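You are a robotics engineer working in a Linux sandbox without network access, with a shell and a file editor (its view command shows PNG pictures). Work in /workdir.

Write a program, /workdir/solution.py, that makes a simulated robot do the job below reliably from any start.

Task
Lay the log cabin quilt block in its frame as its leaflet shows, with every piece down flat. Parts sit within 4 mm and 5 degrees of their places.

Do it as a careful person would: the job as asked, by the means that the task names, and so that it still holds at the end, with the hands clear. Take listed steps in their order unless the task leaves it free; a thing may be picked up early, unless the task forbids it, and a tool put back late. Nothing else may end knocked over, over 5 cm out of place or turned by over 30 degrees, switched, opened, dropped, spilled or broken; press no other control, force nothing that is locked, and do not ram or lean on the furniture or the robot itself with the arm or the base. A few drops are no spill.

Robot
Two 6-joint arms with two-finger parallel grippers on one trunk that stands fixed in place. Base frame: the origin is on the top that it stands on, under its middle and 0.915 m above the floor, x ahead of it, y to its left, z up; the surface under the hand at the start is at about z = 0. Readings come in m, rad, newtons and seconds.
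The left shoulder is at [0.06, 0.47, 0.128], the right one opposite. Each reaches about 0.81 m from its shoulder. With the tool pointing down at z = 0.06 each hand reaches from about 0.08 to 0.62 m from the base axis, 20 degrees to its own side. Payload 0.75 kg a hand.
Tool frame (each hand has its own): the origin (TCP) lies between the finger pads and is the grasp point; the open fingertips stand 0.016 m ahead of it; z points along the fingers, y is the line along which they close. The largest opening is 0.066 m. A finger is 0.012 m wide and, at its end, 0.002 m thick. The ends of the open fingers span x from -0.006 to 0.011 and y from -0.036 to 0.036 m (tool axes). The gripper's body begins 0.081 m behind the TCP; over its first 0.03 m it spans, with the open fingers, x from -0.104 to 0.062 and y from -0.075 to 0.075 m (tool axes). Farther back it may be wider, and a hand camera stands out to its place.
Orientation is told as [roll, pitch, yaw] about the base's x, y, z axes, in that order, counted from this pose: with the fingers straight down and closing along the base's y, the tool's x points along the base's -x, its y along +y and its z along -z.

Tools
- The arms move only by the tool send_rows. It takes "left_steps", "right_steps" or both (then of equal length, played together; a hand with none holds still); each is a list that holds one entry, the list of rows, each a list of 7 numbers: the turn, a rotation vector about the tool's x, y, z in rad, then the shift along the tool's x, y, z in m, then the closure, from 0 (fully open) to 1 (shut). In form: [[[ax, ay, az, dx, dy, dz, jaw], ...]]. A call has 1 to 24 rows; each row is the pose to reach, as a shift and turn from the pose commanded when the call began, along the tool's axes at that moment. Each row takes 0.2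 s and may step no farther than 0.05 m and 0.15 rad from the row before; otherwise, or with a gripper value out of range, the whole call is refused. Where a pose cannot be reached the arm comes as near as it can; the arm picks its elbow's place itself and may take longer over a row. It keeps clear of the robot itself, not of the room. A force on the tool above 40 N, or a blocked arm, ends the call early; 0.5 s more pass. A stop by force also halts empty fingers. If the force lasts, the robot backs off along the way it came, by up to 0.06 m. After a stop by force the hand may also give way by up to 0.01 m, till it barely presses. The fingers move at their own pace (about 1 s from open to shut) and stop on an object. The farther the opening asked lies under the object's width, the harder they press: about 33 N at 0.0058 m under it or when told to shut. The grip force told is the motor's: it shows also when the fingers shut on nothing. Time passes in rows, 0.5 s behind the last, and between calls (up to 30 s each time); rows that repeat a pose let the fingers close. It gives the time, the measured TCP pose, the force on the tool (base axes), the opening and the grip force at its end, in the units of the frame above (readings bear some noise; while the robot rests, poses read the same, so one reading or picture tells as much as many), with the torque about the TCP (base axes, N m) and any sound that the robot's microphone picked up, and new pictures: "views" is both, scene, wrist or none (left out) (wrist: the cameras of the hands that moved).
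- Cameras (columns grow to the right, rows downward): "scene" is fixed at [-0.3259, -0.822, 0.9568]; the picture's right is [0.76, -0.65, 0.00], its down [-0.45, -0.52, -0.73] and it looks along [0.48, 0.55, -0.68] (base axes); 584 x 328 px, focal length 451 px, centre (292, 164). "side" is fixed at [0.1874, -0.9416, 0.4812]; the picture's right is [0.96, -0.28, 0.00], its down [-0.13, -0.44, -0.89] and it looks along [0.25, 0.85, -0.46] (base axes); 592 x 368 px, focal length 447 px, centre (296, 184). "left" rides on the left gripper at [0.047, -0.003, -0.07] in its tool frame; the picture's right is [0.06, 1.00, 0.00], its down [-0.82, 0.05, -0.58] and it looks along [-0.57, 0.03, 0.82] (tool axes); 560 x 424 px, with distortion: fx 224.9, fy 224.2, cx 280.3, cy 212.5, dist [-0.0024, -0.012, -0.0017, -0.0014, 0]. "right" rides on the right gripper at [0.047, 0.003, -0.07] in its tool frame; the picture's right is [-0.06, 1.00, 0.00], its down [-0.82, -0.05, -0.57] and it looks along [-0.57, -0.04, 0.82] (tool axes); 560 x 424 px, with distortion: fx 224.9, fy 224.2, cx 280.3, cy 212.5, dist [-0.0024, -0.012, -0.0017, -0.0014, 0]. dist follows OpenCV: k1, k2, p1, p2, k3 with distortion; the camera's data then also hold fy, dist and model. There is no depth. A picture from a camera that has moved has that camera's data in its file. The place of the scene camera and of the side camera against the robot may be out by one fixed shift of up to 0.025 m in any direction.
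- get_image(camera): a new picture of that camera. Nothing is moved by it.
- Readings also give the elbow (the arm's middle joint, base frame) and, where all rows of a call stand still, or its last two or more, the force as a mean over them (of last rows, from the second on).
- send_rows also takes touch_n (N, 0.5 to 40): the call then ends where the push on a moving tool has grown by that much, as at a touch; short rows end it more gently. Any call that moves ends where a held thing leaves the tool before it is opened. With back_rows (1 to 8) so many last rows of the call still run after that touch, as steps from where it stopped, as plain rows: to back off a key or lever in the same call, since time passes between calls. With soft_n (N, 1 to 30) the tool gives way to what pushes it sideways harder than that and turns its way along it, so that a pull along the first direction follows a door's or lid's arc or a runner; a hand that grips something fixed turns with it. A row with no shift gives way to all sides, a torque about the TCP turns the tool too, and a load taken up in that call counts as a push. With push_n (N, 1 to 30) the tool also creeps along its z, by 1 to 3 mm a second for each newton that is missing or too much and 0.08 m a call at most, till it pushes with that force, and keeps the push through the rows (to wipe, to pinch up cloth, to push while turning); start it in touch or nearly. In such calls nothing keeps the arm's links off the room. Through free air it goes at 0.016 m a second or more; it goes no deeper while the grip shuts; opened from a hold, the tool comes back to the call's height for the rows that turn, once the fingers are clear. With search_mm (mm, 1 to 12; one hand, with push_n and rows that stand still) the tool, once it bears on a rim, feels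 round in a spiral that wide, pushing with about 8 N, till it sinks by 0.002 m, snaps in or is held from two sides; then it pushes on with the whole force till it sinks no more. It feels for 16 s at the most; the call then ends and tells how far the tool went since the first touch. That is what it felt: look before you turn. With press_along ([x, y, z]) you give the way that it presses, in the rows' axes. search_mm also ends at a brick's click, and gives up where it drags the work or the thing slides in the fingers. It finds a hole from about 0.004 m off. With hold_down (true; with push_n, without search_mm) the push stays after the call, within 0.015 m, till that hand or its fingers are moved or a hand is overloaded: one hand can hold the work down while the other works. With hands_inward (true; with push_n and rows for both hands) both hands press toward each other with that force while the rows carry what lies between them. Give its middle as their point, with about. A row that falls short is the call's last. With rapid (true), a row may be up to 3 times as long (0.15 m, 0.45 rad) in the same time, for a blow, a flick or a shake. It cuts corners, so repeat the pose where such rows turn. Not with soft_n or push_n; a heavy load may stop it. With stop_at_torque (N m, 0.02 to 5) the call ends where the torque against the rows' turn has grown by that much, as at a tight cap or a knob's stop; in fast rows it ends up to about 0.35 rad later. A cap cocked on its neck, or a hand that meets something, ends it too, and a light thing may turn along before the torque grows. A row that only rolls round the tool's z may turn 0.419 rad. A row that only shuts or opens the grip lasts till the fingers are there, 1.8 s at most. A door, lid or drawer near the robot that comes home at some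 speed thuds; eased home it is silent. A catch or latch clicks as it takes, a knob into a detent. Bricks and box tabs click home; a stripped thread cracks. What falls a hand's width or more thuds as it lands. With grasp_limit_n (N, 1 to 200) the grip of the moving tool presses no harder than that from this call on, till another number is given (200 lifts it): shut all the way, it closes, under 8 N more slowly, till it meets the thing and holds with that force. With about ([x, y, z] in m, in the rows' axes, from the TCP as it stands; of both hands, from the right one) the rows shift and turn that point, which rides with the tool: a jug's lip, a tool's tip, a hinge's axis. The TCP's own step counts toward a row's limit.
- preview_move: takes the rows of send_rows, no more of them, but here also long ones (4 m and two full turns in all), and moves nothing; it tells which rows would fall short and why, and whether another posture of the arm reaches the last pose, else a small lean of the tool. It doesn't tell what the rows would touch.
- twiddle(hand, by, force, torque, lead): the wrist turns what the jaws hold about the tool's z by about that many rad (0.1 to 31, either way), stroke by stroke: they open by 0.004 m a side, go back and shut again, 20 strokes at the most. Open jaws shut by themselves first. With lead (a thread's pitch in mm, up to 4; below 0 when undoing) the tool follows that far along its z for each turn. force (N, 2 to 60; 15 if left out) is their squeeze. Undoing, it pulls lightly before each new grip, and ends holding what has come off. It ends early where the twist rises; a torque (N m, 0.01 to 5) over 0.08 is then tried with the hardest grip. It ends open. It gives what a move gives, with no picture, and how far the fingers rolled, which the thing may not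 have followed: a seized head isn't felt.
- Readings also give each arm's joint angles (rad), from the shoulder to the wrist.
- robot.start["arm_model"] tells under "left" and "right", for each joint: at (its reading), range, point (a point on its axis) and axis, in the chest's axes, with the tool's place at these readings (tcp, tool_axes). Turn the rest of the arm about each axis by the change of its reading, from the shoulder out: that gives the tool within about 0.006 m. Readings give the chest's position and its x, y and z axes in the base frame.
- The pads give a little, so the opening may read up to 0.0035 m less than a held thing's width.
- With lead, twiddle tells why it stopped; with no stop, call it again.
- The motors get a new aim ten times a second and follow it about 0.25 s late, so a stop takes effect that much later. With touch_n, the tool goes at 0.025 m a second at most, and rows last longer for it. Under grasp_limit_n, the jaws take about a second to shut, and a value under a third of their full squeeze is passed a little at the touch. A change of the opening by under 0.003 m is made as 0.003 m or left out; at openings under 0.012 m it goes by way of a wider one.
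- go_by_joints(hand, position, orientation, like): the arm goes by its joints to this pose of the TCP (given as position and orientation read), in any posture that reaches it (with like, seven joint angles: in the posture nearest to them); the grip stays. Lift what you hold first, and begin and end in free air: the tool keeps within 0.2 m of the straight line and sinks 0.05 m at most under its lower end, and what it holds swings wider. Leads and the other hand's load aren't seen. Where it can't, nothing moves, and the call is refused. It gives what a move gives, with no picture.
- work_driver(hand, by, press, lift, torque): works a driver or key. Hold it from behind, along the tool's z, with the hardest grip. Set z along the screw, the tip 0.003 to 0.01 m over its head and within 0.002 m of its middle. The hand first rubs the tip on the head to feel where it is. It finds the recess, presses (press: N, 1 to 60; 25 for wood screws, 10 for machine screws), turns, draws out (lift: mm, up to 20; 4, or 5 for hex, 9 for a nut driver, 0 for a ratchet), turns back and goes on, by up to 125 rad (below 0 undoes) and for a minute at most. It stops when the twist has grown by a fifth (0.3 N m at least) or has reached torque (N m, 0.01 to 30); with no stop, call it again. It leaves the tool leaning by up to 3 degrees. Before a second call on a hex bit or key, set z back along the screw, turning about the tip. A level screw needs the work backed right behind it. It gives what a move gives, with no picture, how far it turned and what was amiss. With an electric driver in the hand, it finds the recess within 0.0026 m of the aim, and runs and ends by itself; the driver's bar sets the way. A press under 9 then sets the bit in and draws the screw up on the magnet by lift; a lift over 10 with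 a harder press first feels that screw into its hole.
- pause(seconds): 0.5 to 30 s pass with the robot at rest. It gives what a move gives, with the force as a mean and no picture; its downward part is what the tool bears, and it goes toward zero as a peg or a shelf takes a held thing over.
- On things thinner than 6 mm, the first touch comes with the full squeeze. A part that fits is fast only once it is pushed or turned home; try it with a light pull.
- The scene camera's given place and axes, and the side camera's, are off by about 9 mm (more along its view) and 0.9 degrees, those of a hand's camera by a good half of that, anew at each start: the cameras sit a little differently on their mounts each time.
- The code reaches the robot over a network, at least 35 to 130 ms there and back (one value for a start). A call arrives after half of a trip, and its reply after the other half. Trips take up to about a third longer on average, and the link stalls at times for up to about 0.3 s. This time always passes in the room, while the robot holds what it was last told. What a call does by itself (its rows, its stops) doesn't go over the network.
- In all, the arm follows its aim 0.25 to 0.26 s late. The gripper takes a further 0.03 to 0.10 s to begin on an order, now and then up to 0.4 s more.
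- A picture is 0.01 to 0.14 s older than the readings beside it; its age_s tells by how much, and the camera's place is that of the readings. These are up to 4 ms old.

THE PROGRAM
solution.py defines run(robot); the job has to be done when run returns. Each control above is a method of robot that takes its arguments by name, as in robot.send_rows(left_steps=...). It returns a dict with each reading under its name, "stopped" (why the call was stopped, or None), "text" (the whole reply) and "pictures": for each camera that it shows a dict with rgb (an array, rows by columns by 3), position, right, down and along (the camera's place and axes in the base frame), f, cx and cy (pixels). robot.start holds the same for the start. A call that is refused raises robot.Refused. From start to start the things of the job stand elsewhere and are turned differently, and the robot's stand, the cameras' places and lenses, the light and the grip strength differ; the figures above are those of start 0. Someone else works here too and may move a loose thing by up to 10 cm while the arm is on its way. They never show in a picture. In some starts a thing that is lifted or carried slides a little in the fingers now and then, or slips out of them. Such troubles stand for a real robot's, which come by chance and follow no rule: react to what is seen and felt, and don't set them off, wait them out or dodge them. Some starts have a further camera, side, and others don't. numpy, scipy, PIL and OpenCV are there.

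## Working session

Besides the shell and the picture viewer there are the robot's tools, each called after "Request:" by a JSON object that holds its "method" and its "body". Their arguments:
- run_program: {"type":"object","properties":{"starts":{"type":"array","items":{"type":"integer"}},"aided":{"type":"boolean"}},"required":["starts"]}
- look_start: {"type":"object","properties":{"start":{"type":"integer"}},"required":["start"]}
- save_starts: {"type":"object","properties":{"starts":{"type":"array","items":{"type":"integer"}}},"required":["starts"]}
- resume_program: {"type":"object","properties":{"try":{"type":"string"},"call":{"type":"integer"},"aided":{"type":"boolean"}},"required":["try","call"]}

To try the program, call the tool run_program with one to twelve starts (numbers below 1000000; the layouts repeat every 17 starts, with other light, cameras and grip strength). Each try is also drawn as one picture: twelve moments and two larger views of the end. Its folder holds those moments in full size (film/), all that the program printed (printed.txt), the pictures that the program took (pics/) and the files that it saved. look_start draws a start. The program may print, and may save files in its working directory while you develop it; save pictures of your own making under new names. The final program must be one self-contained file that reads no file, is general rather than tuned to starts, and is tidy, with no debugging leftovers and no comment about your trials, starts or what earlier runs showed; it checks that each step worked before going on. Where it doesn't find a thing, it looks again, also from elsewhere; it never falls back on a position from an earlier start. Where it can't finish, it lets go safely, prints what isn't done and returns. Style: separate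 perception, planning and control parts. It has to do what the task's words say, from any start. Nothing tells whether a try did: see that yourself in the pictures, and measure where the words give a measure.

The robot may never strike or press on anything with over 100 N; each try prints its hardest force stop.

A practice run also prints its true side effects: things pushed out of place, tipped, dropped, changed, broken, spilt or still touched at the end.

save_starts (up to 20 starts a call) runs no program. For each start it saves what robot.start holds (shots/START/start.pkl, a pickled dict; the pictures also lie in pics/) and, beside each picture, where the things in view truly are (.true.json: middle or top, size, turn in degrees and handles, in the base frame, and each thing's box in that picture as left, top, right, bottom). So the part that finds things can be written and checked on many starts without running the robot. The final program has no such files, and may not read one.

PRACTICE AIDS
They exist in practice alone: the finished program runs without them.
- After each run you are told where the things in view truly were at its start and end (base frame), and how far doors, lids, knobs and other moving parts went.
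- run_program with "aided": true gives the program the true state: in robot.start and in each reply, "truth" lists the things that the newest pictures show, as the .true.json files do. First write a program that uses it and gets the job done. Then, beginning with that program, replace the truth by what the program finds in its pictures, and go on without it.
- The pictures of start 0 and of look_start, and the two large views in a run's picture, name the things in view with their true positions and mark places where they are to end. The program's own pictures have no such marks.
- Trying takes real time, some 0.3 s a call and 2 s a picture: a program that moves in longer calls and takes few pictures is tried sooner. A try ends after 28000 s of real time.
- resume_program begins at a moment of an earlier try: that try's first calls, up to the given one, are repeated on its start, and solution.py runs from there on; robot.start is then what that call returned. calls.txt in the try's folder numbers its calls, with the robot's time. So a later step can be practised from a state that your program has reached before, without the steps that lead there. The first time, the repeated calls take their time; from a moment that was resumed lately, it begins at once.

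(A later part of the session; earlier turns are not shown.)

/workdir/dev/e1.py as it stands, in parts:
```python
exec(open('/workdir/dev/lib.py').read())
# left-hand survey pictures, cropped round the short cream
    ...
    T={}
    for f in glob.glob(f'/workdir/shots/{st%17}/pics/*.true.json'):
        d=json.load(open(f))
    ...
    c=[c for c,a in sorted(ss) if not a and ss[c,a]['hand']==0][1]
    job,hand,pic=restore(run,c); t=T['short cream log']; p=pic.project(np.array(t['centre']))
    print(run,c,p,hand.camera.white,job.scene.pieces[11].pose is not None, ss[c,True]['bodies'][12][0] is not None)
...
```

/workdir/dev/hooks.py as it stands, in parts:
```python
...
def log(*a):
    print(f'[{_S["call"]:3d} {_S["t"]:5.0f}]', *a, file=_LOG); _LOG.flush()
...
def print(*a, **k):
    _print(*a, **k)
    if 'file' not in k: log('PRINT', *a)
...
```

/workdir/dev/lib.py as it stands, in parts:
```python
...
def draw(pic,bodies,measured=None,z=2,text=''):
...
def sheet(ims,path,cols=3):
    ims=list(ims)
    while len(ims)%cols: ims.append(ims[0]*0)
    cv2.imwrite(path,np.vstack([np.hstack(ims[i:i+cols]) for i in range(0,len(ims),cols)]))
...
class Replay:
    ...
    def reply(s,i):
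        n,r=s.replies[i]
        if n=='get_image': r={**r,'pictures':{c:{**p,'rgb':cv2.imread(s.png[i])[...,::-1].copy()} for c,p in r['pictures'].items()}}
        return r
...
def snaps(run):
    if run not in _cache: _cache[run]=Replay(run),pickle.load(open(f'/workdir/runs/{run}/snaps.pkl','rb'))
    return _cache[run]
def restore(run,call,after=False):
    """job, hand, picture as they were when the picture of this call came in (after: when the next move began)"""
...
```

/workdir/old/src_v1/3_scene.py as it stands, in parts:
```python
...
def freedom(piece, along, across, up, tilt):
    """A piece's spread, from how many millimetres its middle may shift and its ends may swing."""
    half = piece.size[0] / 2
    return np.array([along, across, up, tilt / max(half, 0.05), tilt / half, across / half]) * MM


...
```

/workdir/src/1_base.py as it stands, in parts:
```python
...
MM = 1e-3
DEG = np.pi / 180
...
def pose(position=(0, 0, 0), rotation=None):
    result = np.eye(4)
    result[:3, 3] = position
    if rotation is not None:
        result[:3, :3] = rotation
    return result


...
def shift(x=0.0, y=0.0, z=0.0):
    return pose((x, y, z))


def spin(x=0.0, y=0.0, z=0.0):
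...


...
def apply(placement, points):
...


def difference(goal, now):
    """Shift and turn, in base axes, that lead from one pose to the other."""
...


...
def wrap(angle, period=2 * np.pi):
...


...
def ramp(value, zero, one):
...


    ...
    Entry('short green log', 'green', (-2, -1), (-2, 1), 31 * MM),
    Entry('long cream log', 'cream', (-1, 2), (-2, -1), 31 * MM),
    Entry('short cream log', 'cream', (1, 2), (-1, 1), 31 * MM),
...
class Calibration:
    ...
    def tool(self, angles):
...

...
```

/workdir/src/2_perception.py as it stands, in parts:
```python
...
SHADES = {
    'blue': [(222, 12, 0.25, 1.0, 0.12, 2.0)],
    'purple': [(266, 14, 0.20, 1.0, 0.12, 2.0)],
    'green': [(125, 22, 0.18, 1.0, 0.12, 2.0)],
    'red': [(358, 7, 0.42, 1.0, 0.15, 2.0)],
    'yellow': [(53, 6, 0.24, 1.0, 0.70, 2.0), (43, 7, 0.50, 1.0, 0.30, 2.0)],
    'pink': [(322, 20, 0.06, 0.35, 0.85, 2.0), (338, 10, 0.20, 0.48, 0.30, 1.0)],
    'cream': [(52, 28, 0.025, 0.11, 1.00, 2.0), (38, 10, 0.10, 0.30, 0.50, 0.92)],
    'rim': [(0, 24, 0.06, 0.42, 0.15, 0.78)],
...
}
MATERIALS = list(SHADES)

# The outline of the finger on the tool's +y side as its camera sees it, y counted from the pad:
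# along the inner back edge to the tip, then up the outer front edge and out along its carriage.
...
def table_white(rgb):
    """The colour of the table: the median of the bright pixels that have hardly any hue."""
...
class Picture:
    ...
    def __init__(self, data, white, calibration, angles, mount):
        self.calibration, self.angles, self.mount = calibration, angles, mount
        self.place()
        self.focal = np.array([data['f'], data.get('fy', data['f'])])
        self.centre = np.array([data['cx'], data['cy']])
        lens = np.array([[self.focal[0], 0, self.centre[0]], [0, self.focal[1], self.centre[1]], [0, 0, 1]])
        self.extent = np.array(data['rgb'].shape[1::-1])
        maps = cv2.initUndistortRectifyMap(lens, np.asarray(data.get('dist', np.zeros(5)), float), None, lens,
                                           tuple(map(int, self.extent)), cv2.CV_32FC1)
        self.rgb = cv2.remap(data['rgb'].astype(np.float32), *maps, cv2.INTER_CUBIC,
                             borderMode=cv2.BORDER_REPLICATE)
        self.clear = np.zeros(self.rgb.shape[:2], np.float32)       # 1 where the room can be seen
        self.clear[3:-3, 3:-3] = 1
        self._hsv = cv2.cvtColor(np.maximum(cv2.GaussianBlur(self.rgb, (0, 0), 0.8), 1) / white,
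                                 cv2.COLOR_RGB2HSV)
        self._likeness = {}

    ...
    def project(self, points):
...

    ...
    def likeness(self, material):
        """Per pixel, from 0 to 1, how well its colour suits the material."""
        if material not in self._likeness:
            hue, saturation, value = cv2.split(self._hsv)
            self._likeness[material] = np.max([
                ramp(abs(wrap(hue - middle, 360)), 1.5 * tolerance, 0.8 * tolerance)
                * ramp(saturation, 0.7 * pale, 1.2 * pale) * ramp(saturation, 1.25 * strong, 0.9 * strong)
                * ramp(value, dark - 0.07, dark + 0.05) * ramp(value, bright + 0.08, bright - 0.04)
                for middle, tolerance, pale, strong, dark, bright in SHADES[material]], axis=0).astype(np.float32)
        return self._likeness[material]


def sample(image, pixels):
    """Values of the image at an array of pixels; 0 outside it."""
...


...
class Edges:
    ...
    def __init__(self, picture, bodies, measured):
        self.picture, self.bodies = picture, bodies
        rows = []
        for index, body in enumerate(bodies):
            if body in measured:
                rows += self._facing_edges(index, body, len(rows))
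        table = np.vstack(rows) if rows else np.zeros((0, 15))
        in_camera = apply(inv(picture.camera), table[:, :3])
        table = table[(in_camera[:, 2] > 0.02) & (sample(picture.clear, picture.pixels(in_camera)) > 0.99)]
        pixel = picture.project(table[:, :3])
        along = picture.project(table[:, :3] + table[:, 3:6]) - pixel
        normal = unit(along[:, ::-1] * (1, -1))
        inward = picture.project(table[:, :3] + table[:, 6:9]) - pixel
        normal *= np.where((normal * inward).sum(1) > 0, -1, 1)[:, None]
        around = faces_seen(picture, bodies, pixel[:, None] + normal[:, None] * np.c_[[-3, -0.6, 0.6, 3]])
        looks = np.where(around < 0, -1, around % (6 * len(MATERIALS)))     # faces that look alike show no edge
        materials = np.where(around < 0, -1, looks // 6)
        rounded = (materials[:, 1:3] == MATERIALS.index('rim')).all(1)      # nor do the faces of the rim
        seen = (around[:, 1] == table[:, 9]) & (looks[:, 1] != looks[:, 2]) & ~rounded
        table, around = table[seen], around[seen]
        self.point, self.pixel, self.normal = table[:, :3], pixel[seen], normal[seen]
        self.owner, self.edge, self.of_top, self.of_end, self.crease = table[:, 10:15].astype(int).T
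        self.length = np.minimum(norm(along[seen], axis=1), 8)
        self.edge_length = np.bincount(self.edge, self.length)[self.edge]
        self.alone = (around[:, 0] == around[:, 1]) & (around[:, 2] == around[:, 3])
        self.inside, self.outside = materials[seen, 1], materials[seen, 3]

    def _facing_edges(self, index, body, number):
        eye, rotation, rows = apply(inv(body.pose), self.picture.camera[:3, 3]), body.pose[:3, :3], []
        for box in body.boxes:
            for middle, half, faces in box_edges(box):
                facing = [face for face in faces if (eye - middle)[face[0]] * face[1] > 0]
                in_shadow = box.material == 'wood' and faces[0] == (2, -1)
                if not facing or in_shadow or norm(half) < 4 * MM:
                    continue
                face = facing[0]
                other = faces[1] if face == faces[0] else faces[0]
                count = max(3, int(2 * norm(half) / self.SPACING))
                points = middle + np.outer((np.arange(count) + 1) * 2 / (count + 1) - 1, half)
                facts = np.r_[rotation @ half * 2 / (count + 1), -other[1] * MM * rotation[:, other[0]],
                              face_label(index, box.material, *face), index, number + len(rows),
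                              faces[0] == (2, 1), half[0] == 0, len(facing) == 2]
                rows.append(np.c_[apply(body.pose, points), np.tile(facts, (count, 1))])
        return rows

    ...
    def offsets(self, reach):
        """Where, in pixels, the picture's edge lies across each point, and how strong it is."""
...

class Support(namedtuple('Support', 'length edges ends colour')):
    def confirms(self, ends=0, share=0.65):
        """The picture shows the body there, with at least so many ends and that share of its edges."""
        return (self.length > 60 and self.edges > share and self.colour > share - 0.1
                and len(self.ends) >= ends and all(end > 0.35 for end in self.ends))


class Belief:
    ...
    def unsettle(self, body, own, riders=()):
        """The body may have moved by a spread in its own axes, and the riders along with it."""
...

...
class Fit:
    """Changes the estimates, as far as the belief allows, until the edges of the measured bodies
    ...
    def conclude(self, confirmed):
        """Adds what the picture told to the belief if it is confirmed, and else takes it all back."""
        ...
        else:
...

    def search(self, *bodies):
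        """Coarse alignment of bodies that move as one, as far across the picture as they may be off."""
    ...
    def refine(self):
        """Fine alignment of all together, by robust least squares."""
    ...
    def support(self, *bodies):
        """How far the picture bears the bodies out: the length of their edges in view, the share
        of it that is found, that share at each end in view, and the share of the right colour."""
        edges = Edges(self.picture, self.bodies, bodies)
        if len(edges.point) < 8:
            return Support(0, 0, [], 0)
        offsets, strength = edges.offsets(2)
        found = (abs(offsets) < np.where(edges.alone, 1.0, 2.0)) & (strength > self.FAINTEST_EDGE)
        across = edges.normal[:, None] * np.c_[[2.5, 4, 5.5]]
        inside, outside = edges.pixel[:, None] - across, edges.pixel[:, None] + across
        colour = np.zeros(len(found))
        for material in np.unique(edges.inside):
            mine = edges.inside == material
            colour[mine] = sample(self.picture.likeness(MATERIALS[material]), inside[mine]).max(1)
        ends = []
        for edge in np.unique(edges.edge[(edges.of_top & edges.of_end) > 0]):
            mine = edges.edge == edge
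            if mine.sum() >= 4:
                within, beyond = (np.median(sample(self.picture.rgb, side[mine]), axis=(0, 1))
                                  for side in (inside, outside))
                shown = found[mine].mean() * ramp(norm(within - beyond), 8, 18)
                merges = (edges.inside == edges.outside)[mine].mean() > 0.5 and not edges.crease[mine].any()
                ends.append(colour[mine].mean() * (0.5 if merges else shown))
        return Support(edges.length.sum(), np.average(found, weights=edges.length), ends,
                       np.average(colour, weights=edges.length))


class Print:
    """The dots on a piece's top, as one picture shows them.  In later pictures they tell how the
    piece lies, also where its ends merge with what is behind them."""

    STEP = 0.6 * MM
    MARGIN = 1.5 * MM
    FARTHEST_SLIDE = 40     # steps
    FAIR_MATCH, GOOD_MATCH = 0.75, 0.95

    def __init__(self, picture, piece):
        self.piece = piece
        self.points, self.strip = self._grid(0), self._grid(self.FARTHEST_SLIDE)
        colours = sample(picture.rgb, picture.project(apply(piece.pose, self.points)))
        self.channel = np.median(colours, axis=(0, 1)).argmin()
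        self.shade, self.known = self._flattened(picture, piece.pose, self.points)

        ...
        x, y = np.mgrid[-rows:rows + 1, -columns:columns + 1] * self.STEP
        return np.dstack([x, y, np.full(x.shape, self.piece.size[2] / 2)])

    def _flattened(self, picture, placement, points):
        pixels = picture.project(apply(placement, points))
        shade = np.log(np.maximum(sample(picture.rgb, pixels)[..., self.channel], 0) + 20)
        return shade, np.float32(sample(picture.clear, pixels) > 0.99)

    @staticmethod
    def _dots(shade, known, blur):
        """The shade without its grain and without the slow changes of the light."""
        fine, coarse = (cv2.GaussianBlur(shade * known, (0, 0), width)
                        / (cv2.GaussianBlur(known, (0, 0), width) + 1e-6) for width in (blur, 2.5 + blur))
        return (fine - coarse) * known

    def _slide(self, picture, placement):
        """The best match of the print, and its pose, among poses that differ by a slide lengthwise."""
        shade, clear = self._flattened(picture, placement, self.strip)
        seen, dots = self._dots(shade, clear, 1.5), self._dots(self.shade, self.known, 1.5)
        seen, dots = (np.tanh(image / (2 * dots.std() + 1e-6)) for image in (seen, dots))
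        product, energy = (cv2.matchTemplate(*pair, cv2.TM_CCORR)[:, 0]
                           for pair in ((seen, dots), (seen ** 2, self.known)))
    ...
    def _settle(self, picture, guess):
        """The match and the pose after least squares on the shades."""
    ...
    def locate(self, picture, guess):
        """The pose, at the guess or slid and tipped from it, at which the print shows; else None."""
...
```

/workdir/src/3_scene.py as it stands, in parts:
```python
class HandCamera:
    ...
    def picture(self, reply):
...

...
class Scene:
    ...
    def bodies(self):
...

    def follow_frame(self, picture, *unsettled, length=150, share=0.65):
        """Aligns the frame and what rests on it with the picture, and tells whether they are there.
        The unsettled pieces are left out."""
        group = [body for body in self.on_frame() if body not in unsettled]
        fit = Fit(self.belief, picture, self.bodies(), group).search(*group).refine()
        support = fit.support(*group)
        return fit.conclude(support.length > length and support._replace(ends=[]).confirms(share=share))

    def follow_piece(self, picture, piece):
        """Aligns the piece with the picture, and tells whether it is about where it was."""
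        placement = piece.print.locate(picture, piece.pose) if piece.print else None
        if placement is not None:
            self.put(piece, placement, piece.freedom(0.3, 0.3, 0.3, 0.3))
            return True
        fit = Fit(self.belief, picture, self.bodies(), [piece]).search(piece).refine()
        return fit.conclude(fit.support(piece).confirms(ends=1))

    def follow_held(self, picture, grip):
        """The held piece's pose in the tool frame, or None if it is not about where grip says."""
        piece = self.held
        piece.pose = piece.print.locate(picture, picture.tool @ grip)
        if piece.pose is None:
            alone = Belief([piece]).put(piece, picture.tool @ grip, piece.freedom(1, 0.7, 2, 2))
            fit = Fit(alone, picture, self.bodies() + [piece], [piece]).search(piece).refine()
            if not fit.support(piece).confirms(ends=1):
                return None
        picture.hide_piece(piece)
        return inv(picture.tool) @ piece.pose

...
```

View /workdir/v/o.jpg

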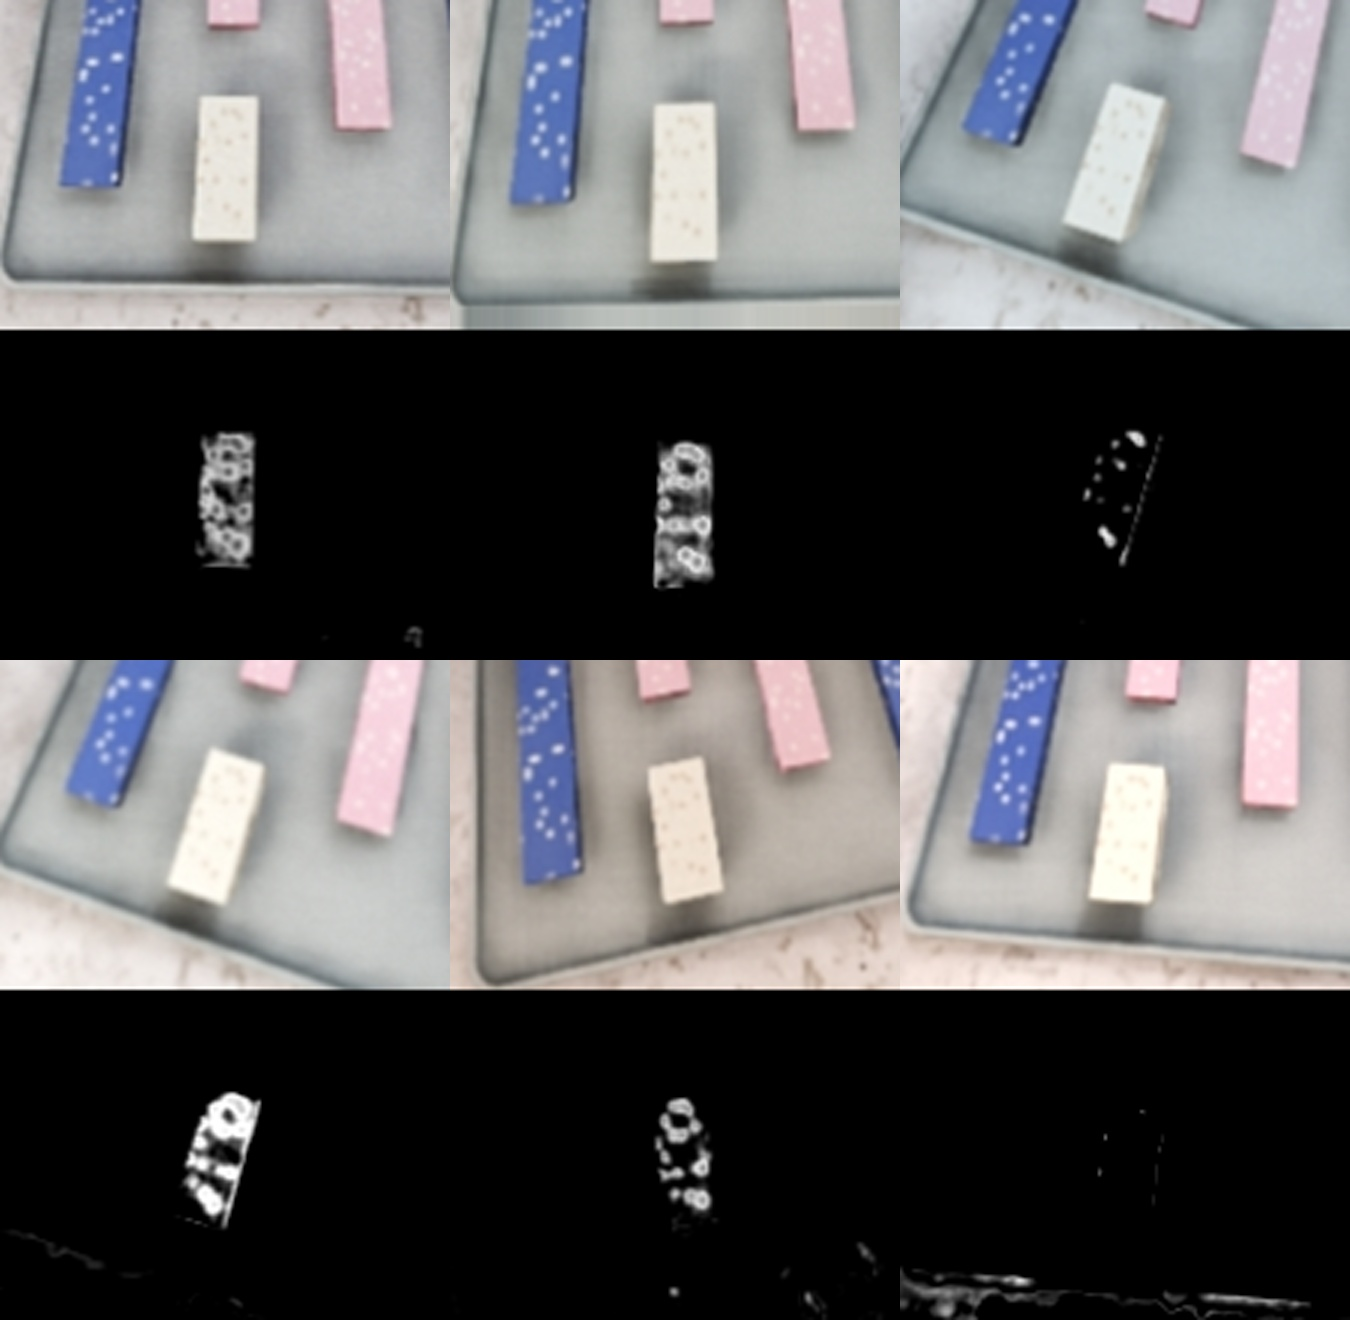

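```bash
cd /workdir && cat > dev/e2.py <<'E'
exec(open('/workdir/dev/lib.py').read())
for run in sorted(os.listdir('runs')):
    if not run.startswith('014'): continue
    rb,ss=snaps(run); st=int(run.split('start')[1])
    T={}
    for f in glob.glob(f'/workdir/shots/{st%17}/pics/*.true.json'):
        d=json.load(open(f))
        for t in d.get('things',d): T[t['name']]=t
    for h,name in((0,'short cream log'),(1,'long cream log')):
      for c in [c for c,a in sorted(ss) if not a and ss[c,a]['hand']==h][1:8:3]:
        job,hand,pic=restore(run,c); t=T[name]; p=pic.project(np.array(t['centre'])+(0,0,.015))
        if not sample(pic.clear,p[None]).all(): continue
        col=np.median(cv2.getRectSubPix(pic.rgb,(9,9),tuple(map(float,p))).reshape(-1,3),0)
        raw=rb.reply(c-1)['pictures'][hand.arm.side]['rgb']; w=table_white(raw)
        print(run,h,c,'cream',col.round(),'white',hand.camera.white,'pic white',w,'ratio',col/hand.camera.white,col/w, 'max',np.percentile(raw.reshape(-1,3),99.5,axis=0))
E
OMP_NUM_THREADS=1 python3 dev/e2.py
```

```text
014_start0 0 19 cream [233. 230. 222.] white [230. 224. 223.] pic white [216. 211. 210.] ratio [1.015 1.028 0.997] [1.08  1.092 1.058] max [235. 232. 231.]
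014_start0 1 11 cream [224. 221. 216.] white [208. 203. 204.] pic white [209. 205. 207.] ratio [1.078 1.09  1.059] [1.073 1.079 1.043] max [229. 226. 228.]
014_start1 0 19 cream [235. 231. 222.] white [226.  221.5 217.5] pic white [215. 210. 207.] ratio [1.039 1.045 1.021] [1.092 1.102 1.073] max [235. 231. 228.]
014_start1 1 11 cream [254. 254. 254.] white [235.5 235.  233. ] pic white [243. 243. 241.] ratio [1.078 1.08  1.09 ] [1.045 1.044 1.054] max [255. 255. 255.]
014_start10 0 19 cream [224. 231. 229.] white [211.5 213.  215.5] pic white [209. 211. 215.] ratio [1.058 1.083 1.063] [1.07  1.093 1.066] max [224. 231. 236.]
014_start10 0 29 cream [231. 237. 235.] white [211.5 213.  215.5] pic white [217. 221. 224.] ratio [1.091 1.115 1.092] [1.063 1.074 1.051] max [232. 240. 246.]
014_start2 0 19 cream [254. 250. 241.] white [237.5 230.5 228. ] pic white [234. 228. 227.] ratio [1.071 1.086 1.056] [1.087 1.098 1.06 ] max [255. 254. 252.]
014_start2 1 11 cream [254. 250. 240.] white [230.  223.5 220. ] pic white [238. 232. 230.] ratio [1.106 1.12  1.09 ] [1.069 1.079 1.042] max [255. 255. 253.]
014_start3 0 19 cream [240. 226. 211.] white [231.  214.5 205. ] pic white [225. 209. 201.] ratio [1.039 1.055 1.029] [1.067 1.082 1.05 ] max [241. 227. 220.]
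014_start3 1 11 cream [123. 122. 116.] white [228.5 223.5 220. ] pic white [220. 216. 213.] ratio [0.54  0.547 0.525] [0.56  0.566 0.542] max [239. 234. 234.]
014_start4 0 19 cream [255. 254. 240.] white [238.5 224.5 219. ] pic white [241. 227. 221.] ratio [1.069 1.133 1.098] [1.058 1.121 1.088] max [255. 255. 250.]
014_start4 1 11 cream [255. 255. 255.] white [224.  227.5 232.5] pic white [224. 228. 236.] ratio [1.138 1.121 1.097] [1.138 1.118 1.08 ] max [255. 255. 255.]
```

```bash
cd /workdir && cat > dev/e3.py <<'E'
exec(open('/workdir/dev/lib.py').read())
# collects, per pick, the picture before the grasp and those while held
out=[]
for run in sorted(os.listdir('runs')):
    if not run.startswith(('013','014')): continue
    rb,ss=snaps(run); calls=sorted(c for c,a in ss if not a); cur=None
    for c,nxt in zip(calls,calls[1:]+[None]):
        s=ss[c,False]
        if s['held'] is None and nxt and ss[nxt,False]['held'] is not None and (c,True) in ss:
            cur=(run,c,ss[nxt,False]['held'],[]); out.append(cur)
        elif s['held'] is not None and cur: cur[3].append(c)
pickle.dump(out,open('dev/picks.pkl','wb'))
ims=[]
for run,c,i,held in out:
    if i in (6,7,10,2) and held and run in('014_start0','014_start2','014_start3','014_start1'):
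        job,hand,pic=restore(run,c,True); piece=job.scene.pieces[i]; pr=Print(pic,piece)
        row=[sample(pic.rgb,pic.project(apply(piece.pose,pr.points)))]
        job,hand,pic=restore(run,held[0]); row.append(sample(pic.rgb,pic.project(apply(pic.tool@ss[held[0],True]['grip'] if (held[0],True) in ss else job.grip,pr.points))))
        im=np.hstack(row+[row[0][:,:4]*0]); im=np.vstack([im,np.zeros((300-len(im),)+im.shape[1:])]); ims.append(im); print(run,c,piece.name)
cv2.imwrite('v/o.jpg',cv2.resize(np.hstack(ims[:14])[...,::-1].clip(0,255).astype(np.uint8),None,fx=1.7,fy=1.7))
E
OMP_NUM_THREADS=1 python3 dev/e3.py
```

```text
014_start0 79 long pink log
014_start0 100 long pink log
014_start0 204 long yellow log
014_start0 229 short yellow log
014_start0 300 long cream log
014_start2 94 long pink log
014_start2 108 long pink log
014_start2 226 long yellow log
014_start2 245 long yellow log
014_start2 263 short yellow log
014_start2 369 long cream log
014_start3 75 long pink log
014_start3 90 long pink log
014_start3 211 long yellow log
014_start3 229 long yellow log
014_start3 251 short yellow log
014_start3 269 short yellow log
```

View /workdir/v/o.jpg

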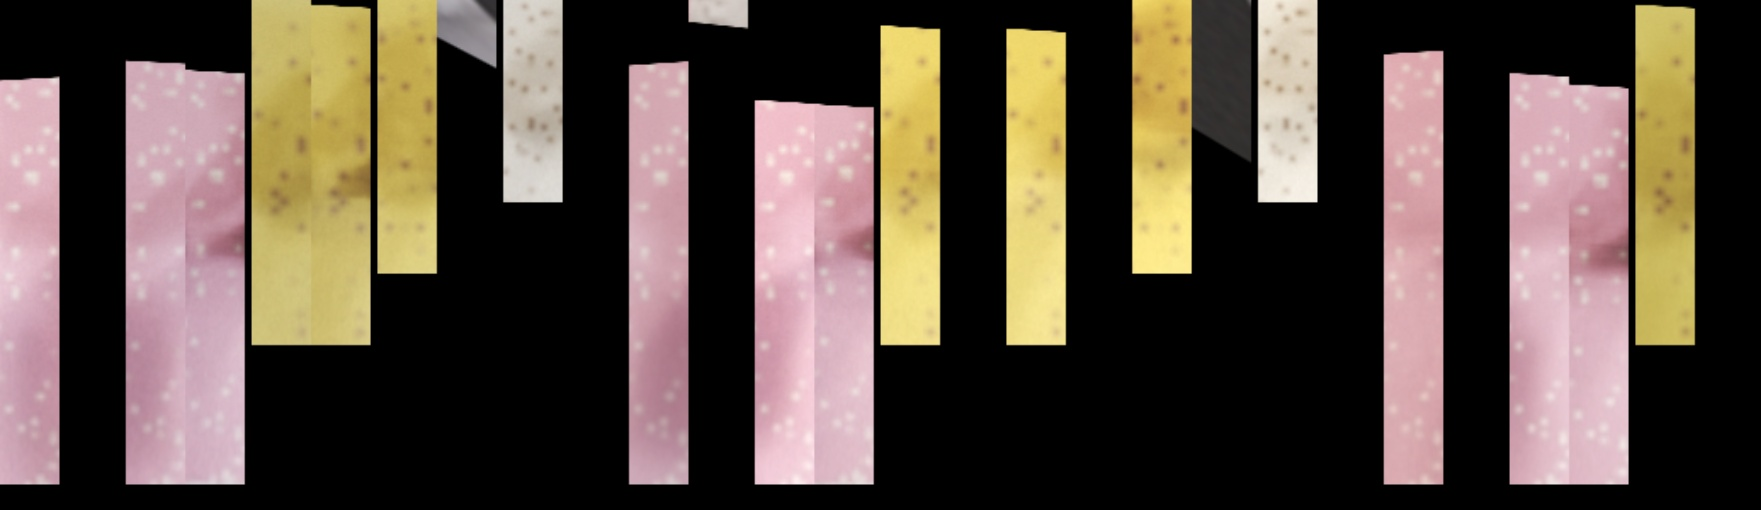

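```bash
cd /workdir && cat > dev/e4.py <<'E'
exec(open('/workdir/dev/lib.py').read())
from collections import defaultdict
picks=pickle.load(open('dev/picks.pkl','rb'))
def flat(self,picture,placement,points):
    pixels = picture.project(apply(placement, points))
    shade = np.log(np.maximum(sample(picture.rgb, pixels)@np.float32(W), 0) + 20)
    return shade, np.float32(sample(picture.clear, pixels) > 0.99)
Print._flattened=flat
res=defaultdict(list); Ws=[(0,1,0),(.3,.6,.1),(.33,.34,.33)]
for run,c,i,held in picks:
    if not held or not run.startswith('014'): continue
    job,hand,pic0=restore(run,c,True); piece=job.scene.pieces[i]
    pics=[restore(run,h) for h in held[:3]]
    for W in Ws:
        pr=Print(pic0,piece); grip=pics[0][0].grip
        for j,h,pic in pics:
            m,p=pr._settle(pic,pic.tool@grip); res[piece.colour,W].append(m)
            if m>.6: grip=inv(pic.tool)@p
for k in sorted(res): print(k,len(res[k]),np.percentile(res[k],[0,10,50,90]).round(2))
E
OMP_NUM_THREADS=1 python3 dev/e4.py
```

```text
('blue', (0, 1, 0)) 47 [0.97 0.98 0.98 0.99]
('blue', (0.3, 0.6, 0.1)) 47 [0.96 0.98 0.98 0.99]
('blue', (0.33, 0.34, 0.33)) 47 [0.93 0.97 0.98 0.98]
('cream', (0, 1, 0)) 6 [0.76 0.82 0.9  0.9 ]
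('cream', (0.3, 0.6, 0.1)) 6 [0.74 0.81 0.89 0.9 ]
('cream', (0.33, 0.34, 0.33)) 6 [0.71 0.79 0.89 0.9 ]
('green', (0, 1, 0)) 12 [0.94 0.94 0.96 0.97]
('green', (0.3, 0.6, 0.1)) 12 [0.96 0.96 0.97 0.98]
('green', (0.33, 0.34, 0.33)) 12 [0.97 0.97 0.98 0.99]
('pink', (0, 1, 0)) 51 [0.75 0.78 0.82 0.87]
('pink', (0.3, 0.6, 0.1)) 51 [0.69 0.72 0.77 0.83]
('pink', (0.33, 0.34, 0.33)) 51 [0.58 0.66 0.73 0.79]
('purple', (0, 1, 0)) 33 [0.96 0.97 0.98 0.99]
('purple', (0.3, 0.6, 0.1)) 33 [0.95 0.97 0.98 0.99]
('purple', (0.33, 0.34, 0.33)) 33 [0.93 0.95 0.97 0.98]
('yellow', (0, 1, 0)) 27 [0.8  0.83 0.85 0.89]
('yellow', (0.3, 0.6, 0.1)) 27 [0.78 0.8  0.83 0.87]
('yellow', (0.33, 0.34, 0.33)) 27 [0.68 0.73 0.78 0.83]
```

```bash
cd /workdir && python3 - <<'E'
import re
s=open('src/2_perception.py').read()
s=s.replace("""        colours = sample(picture.rgb, picture.project(apply(piece.pose, self.points)))
        self.channel = np.median(colours, axis=(0, 1)).argmin()
""","")
s=s.replace("""    def _flattened(self, picture, placement, points):
        pixels = picture.project(apply(placement, points))
        shade = np.log(np.maximum(sample(picture.rgb, pixels)[..., self.channel], 0) + 20)
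""","""    @staticmethod
    def _flattened(picture, placement, points):
        \"\"\"The green, in which all prints show, at points of the top, and which of them are in view.\"\"\"
        pixels = picture.project(apply(placement, points))
        shade = np.log(np.maximum(sample(picture.rgb, pixels)[..., 1], 0) + 20)
""")
open('src/2_perception.py','w').write(s)
E
cat > dev/e5.py <<'E'
exec(open('/workdir/dev/lib.py').read())
from collections import defaultdict
picks=pickle.load(open('dev/picks.pkl','rb'))
def dots(shade, known, blur):
    fine, coarse = (cv2.GaussianBlur(shade * known, (0, 0), width)/ (cv2.GaussianBlur(known, (0, 0), width) + 1e-6) for width in (blur, W[0]*blur+W[1]))
    return (fine - coarse) * known
Print._dots=staticmethod(dots)
res=defaultdict(list); bad=defaultdict(list); Ws=[(1,2.5),(1,1),(1.4,0)]; far=defaultdict(list)
for run,c,i,held in picks:
    if not held or not run.startswith('014') or i in (0,1,4,5): continue
    job,hand,pic0=restore(run,c,True); piece=job.scene.pieces[i]
    pics=[restore(run,h) for h in held[:2]]
    for W in Ws:
        pr=Print(pic0,piece); grip=pics[0][0].grip
        for j,h,pic in pics:
            m,p=pr._settle(pic,pic.tool@grip); res[piece.colour,W].append(m)
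            if m>.6: grip=inv(pic.tool)@p
        Print.FAIR_MATCH=0
        q=pr.locate(pic,p@shift(.012,0,.002)@spin(y=.1)); far[piece.colour,W].append(norm(difference(q,p)[:3])<.001)
        g=p@spin(z=np.pi)
        tries = [pr._slide(pic, g @ shift(z=up * MM) @ spin(y=pitch * DEG)) for up in (-6, -3, 0, 3) for pitch in range(-24, 25, 3)]
        bad[piece.colour,W].append(pr._settle(pic,max(tries,key=itemgetter(0))[1])[0])
for k in sorted(res): print(k,len(res[k]),np.percentile(res[k],[0,10,50,90]).round(2),'false',np.percentile(bad[k],[50,100]).round(2),'far',np.mean(far[k]).round(2))
E
OMP_NUM_THREADS=1 python3 dev/e5.py
```

```text
('cream', (1, 1)) 4 [0.46 0.6  0.93 0.94] false [0.17 0.21] far 1.0
('cream', (1, 2.5)) 4 [0.76 0.8  0.89 0.9 ] false [0.22 0.25] far 1.0
('cream', (1.4, 0)) 4 [0.46 0.6  0.93 0.94] false [0.15 0.17] far 1.0
('green', (1, 1)) 8 [0.95 0.95 0.97 0.98] false [0.24 0.28] far 1.0
('green', (1, 2.5)) 8 [0.94 0.94 0.96 0.97] false [0.26 0.29] far 1.0
('green', (1.4, 0)) 8 [0.95 0.95 0.97 0.98] false [0.23 0.27] far 1.0
('pink', (1, 1)) 38 [0.79 0.84 0.87 0.9 ] false [0.17 0.23] far 1.0
('pink', (1, 2.5)) 38 [0.75 0.78 0.82 0.87] false [0.17 0.23] far 1.0
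('pink', (1.4, 0)) 38 [0.76 0.84 0.87 0.9 ] false [0.16 0.22] far 1.0
('yellow', (1, 1)) 18 [0.85 0.87 0.89 0.91] false [0.14 0.21] far 1.0
('yellow', (1, 2.5)) 18 [0.81 0.83 0.85 0.89] false [0.16 0.19] far 1.0
('yellow', (1.4, 0)) 18 [0.84 0.87 0.88 0.91] false [0.14 0.2 ] far 1.0
```

```bash
cd /workdir && cp -r src /tmp/src_014 && python3 - <<'E'
def sub(path,pairs):
    s=open(path).read()
    for a,b in pairs:
        assert s.count(a)==1,(path,a,s.count(a))
        s=s.replace(a,b)
    open(path,'w').write(s)
sub('src/2_perception.py',[
("FAIR_MATCH, GOOD_MATCH = 0.75, 0.95","FAIR_MATCH, GOOD_MATCH = 0.55, 0.8"),
("""    'purple': [(266, 14, 0.20, 1.0, 0.12, 2.0)],""","""    'purple': [(266, 14, 0.20, 1.0, 0.12, 2.0), (290, 28, 0.25, 1.0, 0.08, 0.45)],"""),
("""(338, 10, 0.20, 0.48, 0.30, 1.0)],""","""(346, 16, 0.20, 0.48, 0.30, 1.0)],"""),
("""    'cream': [(52, 28, 0.025, 0.11, 1.00, 2.0), (38, 10, 0.10, 0.30, 0.50, 0.92)],""",
 """    'cream': [(0, 360, 0.0, 0.04, 0.94, 2.0), (52, 32, 0.02, 0.12, 0.85, 2.0), (46, 16, 0.08, 0.32, 0.50, 0.92)],"""),
("""MATERIALS = list(SHADES)
""","""MATERIALS = list(SHADES)
PALE = ('pink', 'cream')    # these lose their hue where the picture is overexposed
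"""),
("""        self._hsv = cv2.cvtColor(np.maximum(cv2.GaussianBlur(self.rgb, (0, 0), 0.8), 1) / white,
                                 cv2.COLOR_RGB2HSV)
""","""        smooth = np.maximum(cv2.GaussianBlur(self.rgb, (0, 0), 0.8), 1)
        self._hsv = cv2.cvtColor(smooth / white, cv2.COLOR_RGB2HSV)
        self._glare = ramp(smooth.max(2), 248, 253) * ramp(smooth.min(2), 215, 230)
"""),
("""            self._likeness[material] = np.max([
                ramp(abs(wrap(hue - middle, 360)), 1.5 * tolerance, 0.8 * tolerance)
                * ramp(saturation, 0.7 * pale, 1.2 * pale) * ramp(saturation, 1.25 * strong, 0.9 * strong)
                * ramp(value, dark - 0.07, dark + 0.05) * ramp(value, bright + 0.08, bright - 0.04)
                for middle, tolerance, pale, strong, dark, bright in SHADES[material]], axis=0).astype(np.float32)
""","""            shades = [ramp(abs(wrap(hue - middle, 360)), 1.5 * tolerance, 0.8 * tolerance)
                      * ramp(saturation, 0.7 * pale - 1e-3, 1.2 * pale) * ramp(saturation, 1.25 * strong, 0.9 * strong)
                      * ramp(value, dark - 0.07, dark + 0.05) * ramp(value, bright + 0.08, bright - 0.04)
                      for middle, tolerance, pale, strong, dark, bright in SHADES[material]]
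            self._likeness[material] = np.float32(np.max(shades + [0.8 * self._glare * (material in PALE)], axis=0))
"""),
("self.owner, self.edge, self.of_top, self.of_end, self.crease","self.owner, self.edge, self.of_top, self.end, self.crease"),
("faces[0] == (2, 1), half[0] == 0, len(facing) == 2]","faces[0] == (2, 1), faces[1][1] * (faces[1][0] == 0), len(facing) == 2]"),
("""class Support(namedtuple('Support', 'length edges ends colour')):
    def confirms(self, ends=0, share=0.65):
        \"\"\"The picture shows the body there, with at least so many ends and that share of its edges.\"\"\"
        return (self.length > 60 and self.edges > share and self.colour > share - 0.1
                and len(self.ends) >= ends and all(end > 0.35 for end in self.ends))
""","""class Support(namedtuple('Support', 'length edges ends colour')):
    def confirms(self, ends, share):
        \"\"\"The picture shows a piece there, with at least so many ends and that share of its edges.\"\"\"
        return (self.length > 60 and self.edges > share and self.colour > share - 0.15
                and len(self.ends) >= ends and all(end > 0.35 for end in self.ends))
"""),
("""        offsets, strength = edges.offsets(2)
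        found = (abs(offsets) < np.where(edges.alone, 1.0, 2.0)) & (strength > self.FAINTEST_EDGE)
""","""        offsets, strength = edges.offsets(3)
        scale = self.picture.focal[0] / apply(inv(self.picture.camera), edges.point)[:, 2]
        tolerance = np.clip(0.6 * MM * scale, 1, 2) + 0.7 * ~edges.alone
        found = (abs(offsets) < tolerance) & (strength > self.FAINTEST_EDGE)
"""),
("""        ends = []
        for edge in np.unique(edges.edge[(edges.of_top & edges.of_end) > 0]):
""","""        ends = {}
        for edge in np.unique(edges.edge[edges.end != 0]):
"""),
("""                ends.append(colour[mine].mean() * (0.5 if merges else shown))
        return Support(edges.length.sum(), np.average(found, weights=edges.length), ends,
""","""                end = edges.end[mine][0]
                ends[end] = max(ends.get(end, 0), colour[mine].mean() * (0.5 if merges else shown))
        return Support(edges.length.sum(), np.average(found, weights=edges.length), list(ends.values()),
"""),
])
sub('src/3_scene.py',[
("""    def follow_frame(self, picture, *unsettled, length=150, share=0.65):
        \"\"\"Aligns the frame and what rests on it with the picture, and tells whether they are there.
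        The unsettled pieces are left out.\"\"\"
""","""    def follow_frame(self, picture, *unsettled, length, share):
        \"\"\"Aligns the frame and what rests on it with the picture, but for the unsettled pieces.
        Tells whether that share of their edges is there; None if less than that length is in view.\"\"\"
"""),
("""        return fit.conclude(support.length > length and support._replace(ends=[]).confirms(share=share))
""","""        confirmed = fit.conclude(support.length > length and support.edges > share)
        return confirmed if support.length > length else None
"""),
("fit.conclude(fit.support(piece).confirms(ends=1))","fit.conclude(fit.support(piece).confirms(ends=1, share=0.6))"),
("if not fit.support(piece).confirms(ends=1):","if not fit.support(piece).confirms(ends=1, share=0.6):"),
])
E
grep -n "box_edges" -A 8 src/2_perception.py | head -12
cat > dev/e6.py <<'E'
exec(open('/workdir/dev/lib.py').read())
import re
# piece following by edges at true and displaced poses
rng=np.random.default_rng(0); rows=[]
for run in sys.argv[2:]:
    rb,ss=snaps(run); log=open(f'runs/{run}/log.txt').read()
    for c,name,ok in re.findall(r'\[ *(\d+) +\d+\]   follow ((?:long|short|red) \w+ \w+) (\w+)',log):
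        c=int(c); job,hand,pic=restore(run,c); sc=job.scene; piece=next(p for p in sc.pieces if p.name==name)
        if piece.pose is None: continue
        if piece.on_frame: sc.follow_frame(pic,piece,length=200,share=.5)
        sc.unsettle(piece,piece.freedom(2,2,.5,0)); P=piece.pose; ref=None
        for d in (0,12,-25,30j):
            piece.pose=P@shift(np.real(d)*MM,np.imag(d)*MM)
            fit=Fit(sc.belief,pic,sc.bodies(),[piece]).search(piece).refine(); s=fit.support(piece); rel=inv(pic.tool)@piece.pose
            if ref is None: ref=rel
            err=norm(difference(rel,ref)[:3])/MM; good=s.confirms(1,.6)
            rows.append((run,c,name,d,err,good,tuple(s)))
            if (d==0 and (not good or ok=='False')) or (d!=0 and good and err>3): print(run,c,name,ok,d,round(err,1),good,round(s.length),round(s.edges,2),round(s.colour,2),np.round(s.ends,2),flush=True)
            fit.conclude(False)
pickle.dump(rows,open(sys.argv[1],'wb'))
E
export OMP_NUM_THREADS=1; python3 dev/e6.py /tmp/a.pkl 014_start0 014_start1 014_start3 > /tmp/a.txt & python3 dev/e6.py /tmp/b.pkl 014_start2 014_start4 014_start10 > /tmp/b.txt; wait; cat /tmp/a.txt /tmp/b.txt
```

```text
139:def box_edges(box):
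140-    """Per edge its middle, its half as a vector, and its two faces as (axis, sign), the top first."""
141-    for along, first, second in ((0, 2, 1), (1, 2, 0), (2, 0, 1)):
142-        for one in (1, -1):
143-            for other in (1, -1):
144-                middle = np.zeros(3)
145-                middle[[first, second]] = one * box.half[first], other * box.half[second]
146-                yield box.centre + middle, np.eye(3)[along] * box.half[along], ((first, one), (second, other))
147-
--
184:            for middle, half, faces in box_edges(box):
185-                facing = [face for face in faces if (eye - middle)[face[0]] * face[1] > 0]
014_start0 75 long pink log False 0 0.0 True 493 0.94 0.98 [1.   0.96]
014_start0 229 short yellow log True -25 25.6 True 388 0.97 0.99 [0.75]
014_start0 251 long green log True -25 24.3 True 423 0.81 0.84 [0.38]
014_start0 300 long cream log True -25 26.7 True 386 0.65 0.68 [0.62]
014_start1 41 short blue log True -25 23.4 True 497 0.95 0.98 [0.46]
014_start1 72 long pink log False 0 0.0 True 513 0.92 0.98 [1.   0.98]
014_start1 74 long pink log False 0 0.0 True 503 0.94 0.96 [1.   0.99]
014_start1 76 long pink log False 0 0.0 True 504 0.93 0.91 [0.98 0.97]
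014_start1 80 long pink log False 0 0.0 True 498 0.94 0.95 [1.   0.99]
014_start1 84 long pink log False 0 0.0 True 489 0.92 0.95 [1.   0.98]
014_start3 269 short yellow log True 0 0.0 False 495 0.87 0.99 [1. 0.]
014_start3 283 short yellow log False 0 0.0 False 345 1.0 1.0 [1. 0.]
014_start2 241 long yellow log False 0 0.0 True 415 0.99 1.0 [1. 1.]
014_start2 277 short yellow log True 0 0.0 False 371 1.0 1.0 [1.   0.04]
014_start2 361 long cream log False 0 0.0 False 423 0.1 0.23 [0 0]
014_start4 140 long purple log True -25 3.1 True 481 0.9 0.95 [1. 1.]
014_start10 105 short pink log False 0 0.0 True 470 0.91 1.0 [1.   0.97]
014_start10 121 short pink log False 0 0.0 True 445 0.99 0.86 [0.7 1. ]
```

```bash
cd /workdir && cat > dev/e7.py <<'E'
exec(open('/workdir/dev/lib.py').read())
ims=[]
for a in sys.argv[1:]:
    run,c,i,d=a.split(':'); c=int(c); job,hand,pic=restore(run.replace('_','_start'),c); sc=job.scene; piece=sc.pieces[int(i)]
    if piece.on_frame: sc.follow_frame(pic,piece,length=200,share=.5)
    sc.unsettle(piece,piece.freedom(2,2,.5,0)); piece.pose=piece.pose@shift(float(d)*MM)
    fit=Fit(sc.belief,pic,sc.bodies(),[piece]).search(piece).refine(); s=fit.support(piece)
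    ims.append(draw(pic,sc.bodies(),[piece],z=1.15,text=f'{a} {s.edges:.2f} {np.round(s.ends,2)}'))
sheet(ims,'v/o.jpg',3)
E
OMP_NUM_THREADS=1 python3 dev/e7.py 014_3:269:7:0 014_3:283:7:0 014_2:277:7:0 014_2:361:10:0 014_0:229:7:-25 014_1:41:1:-25
```

```text
(no output)
```

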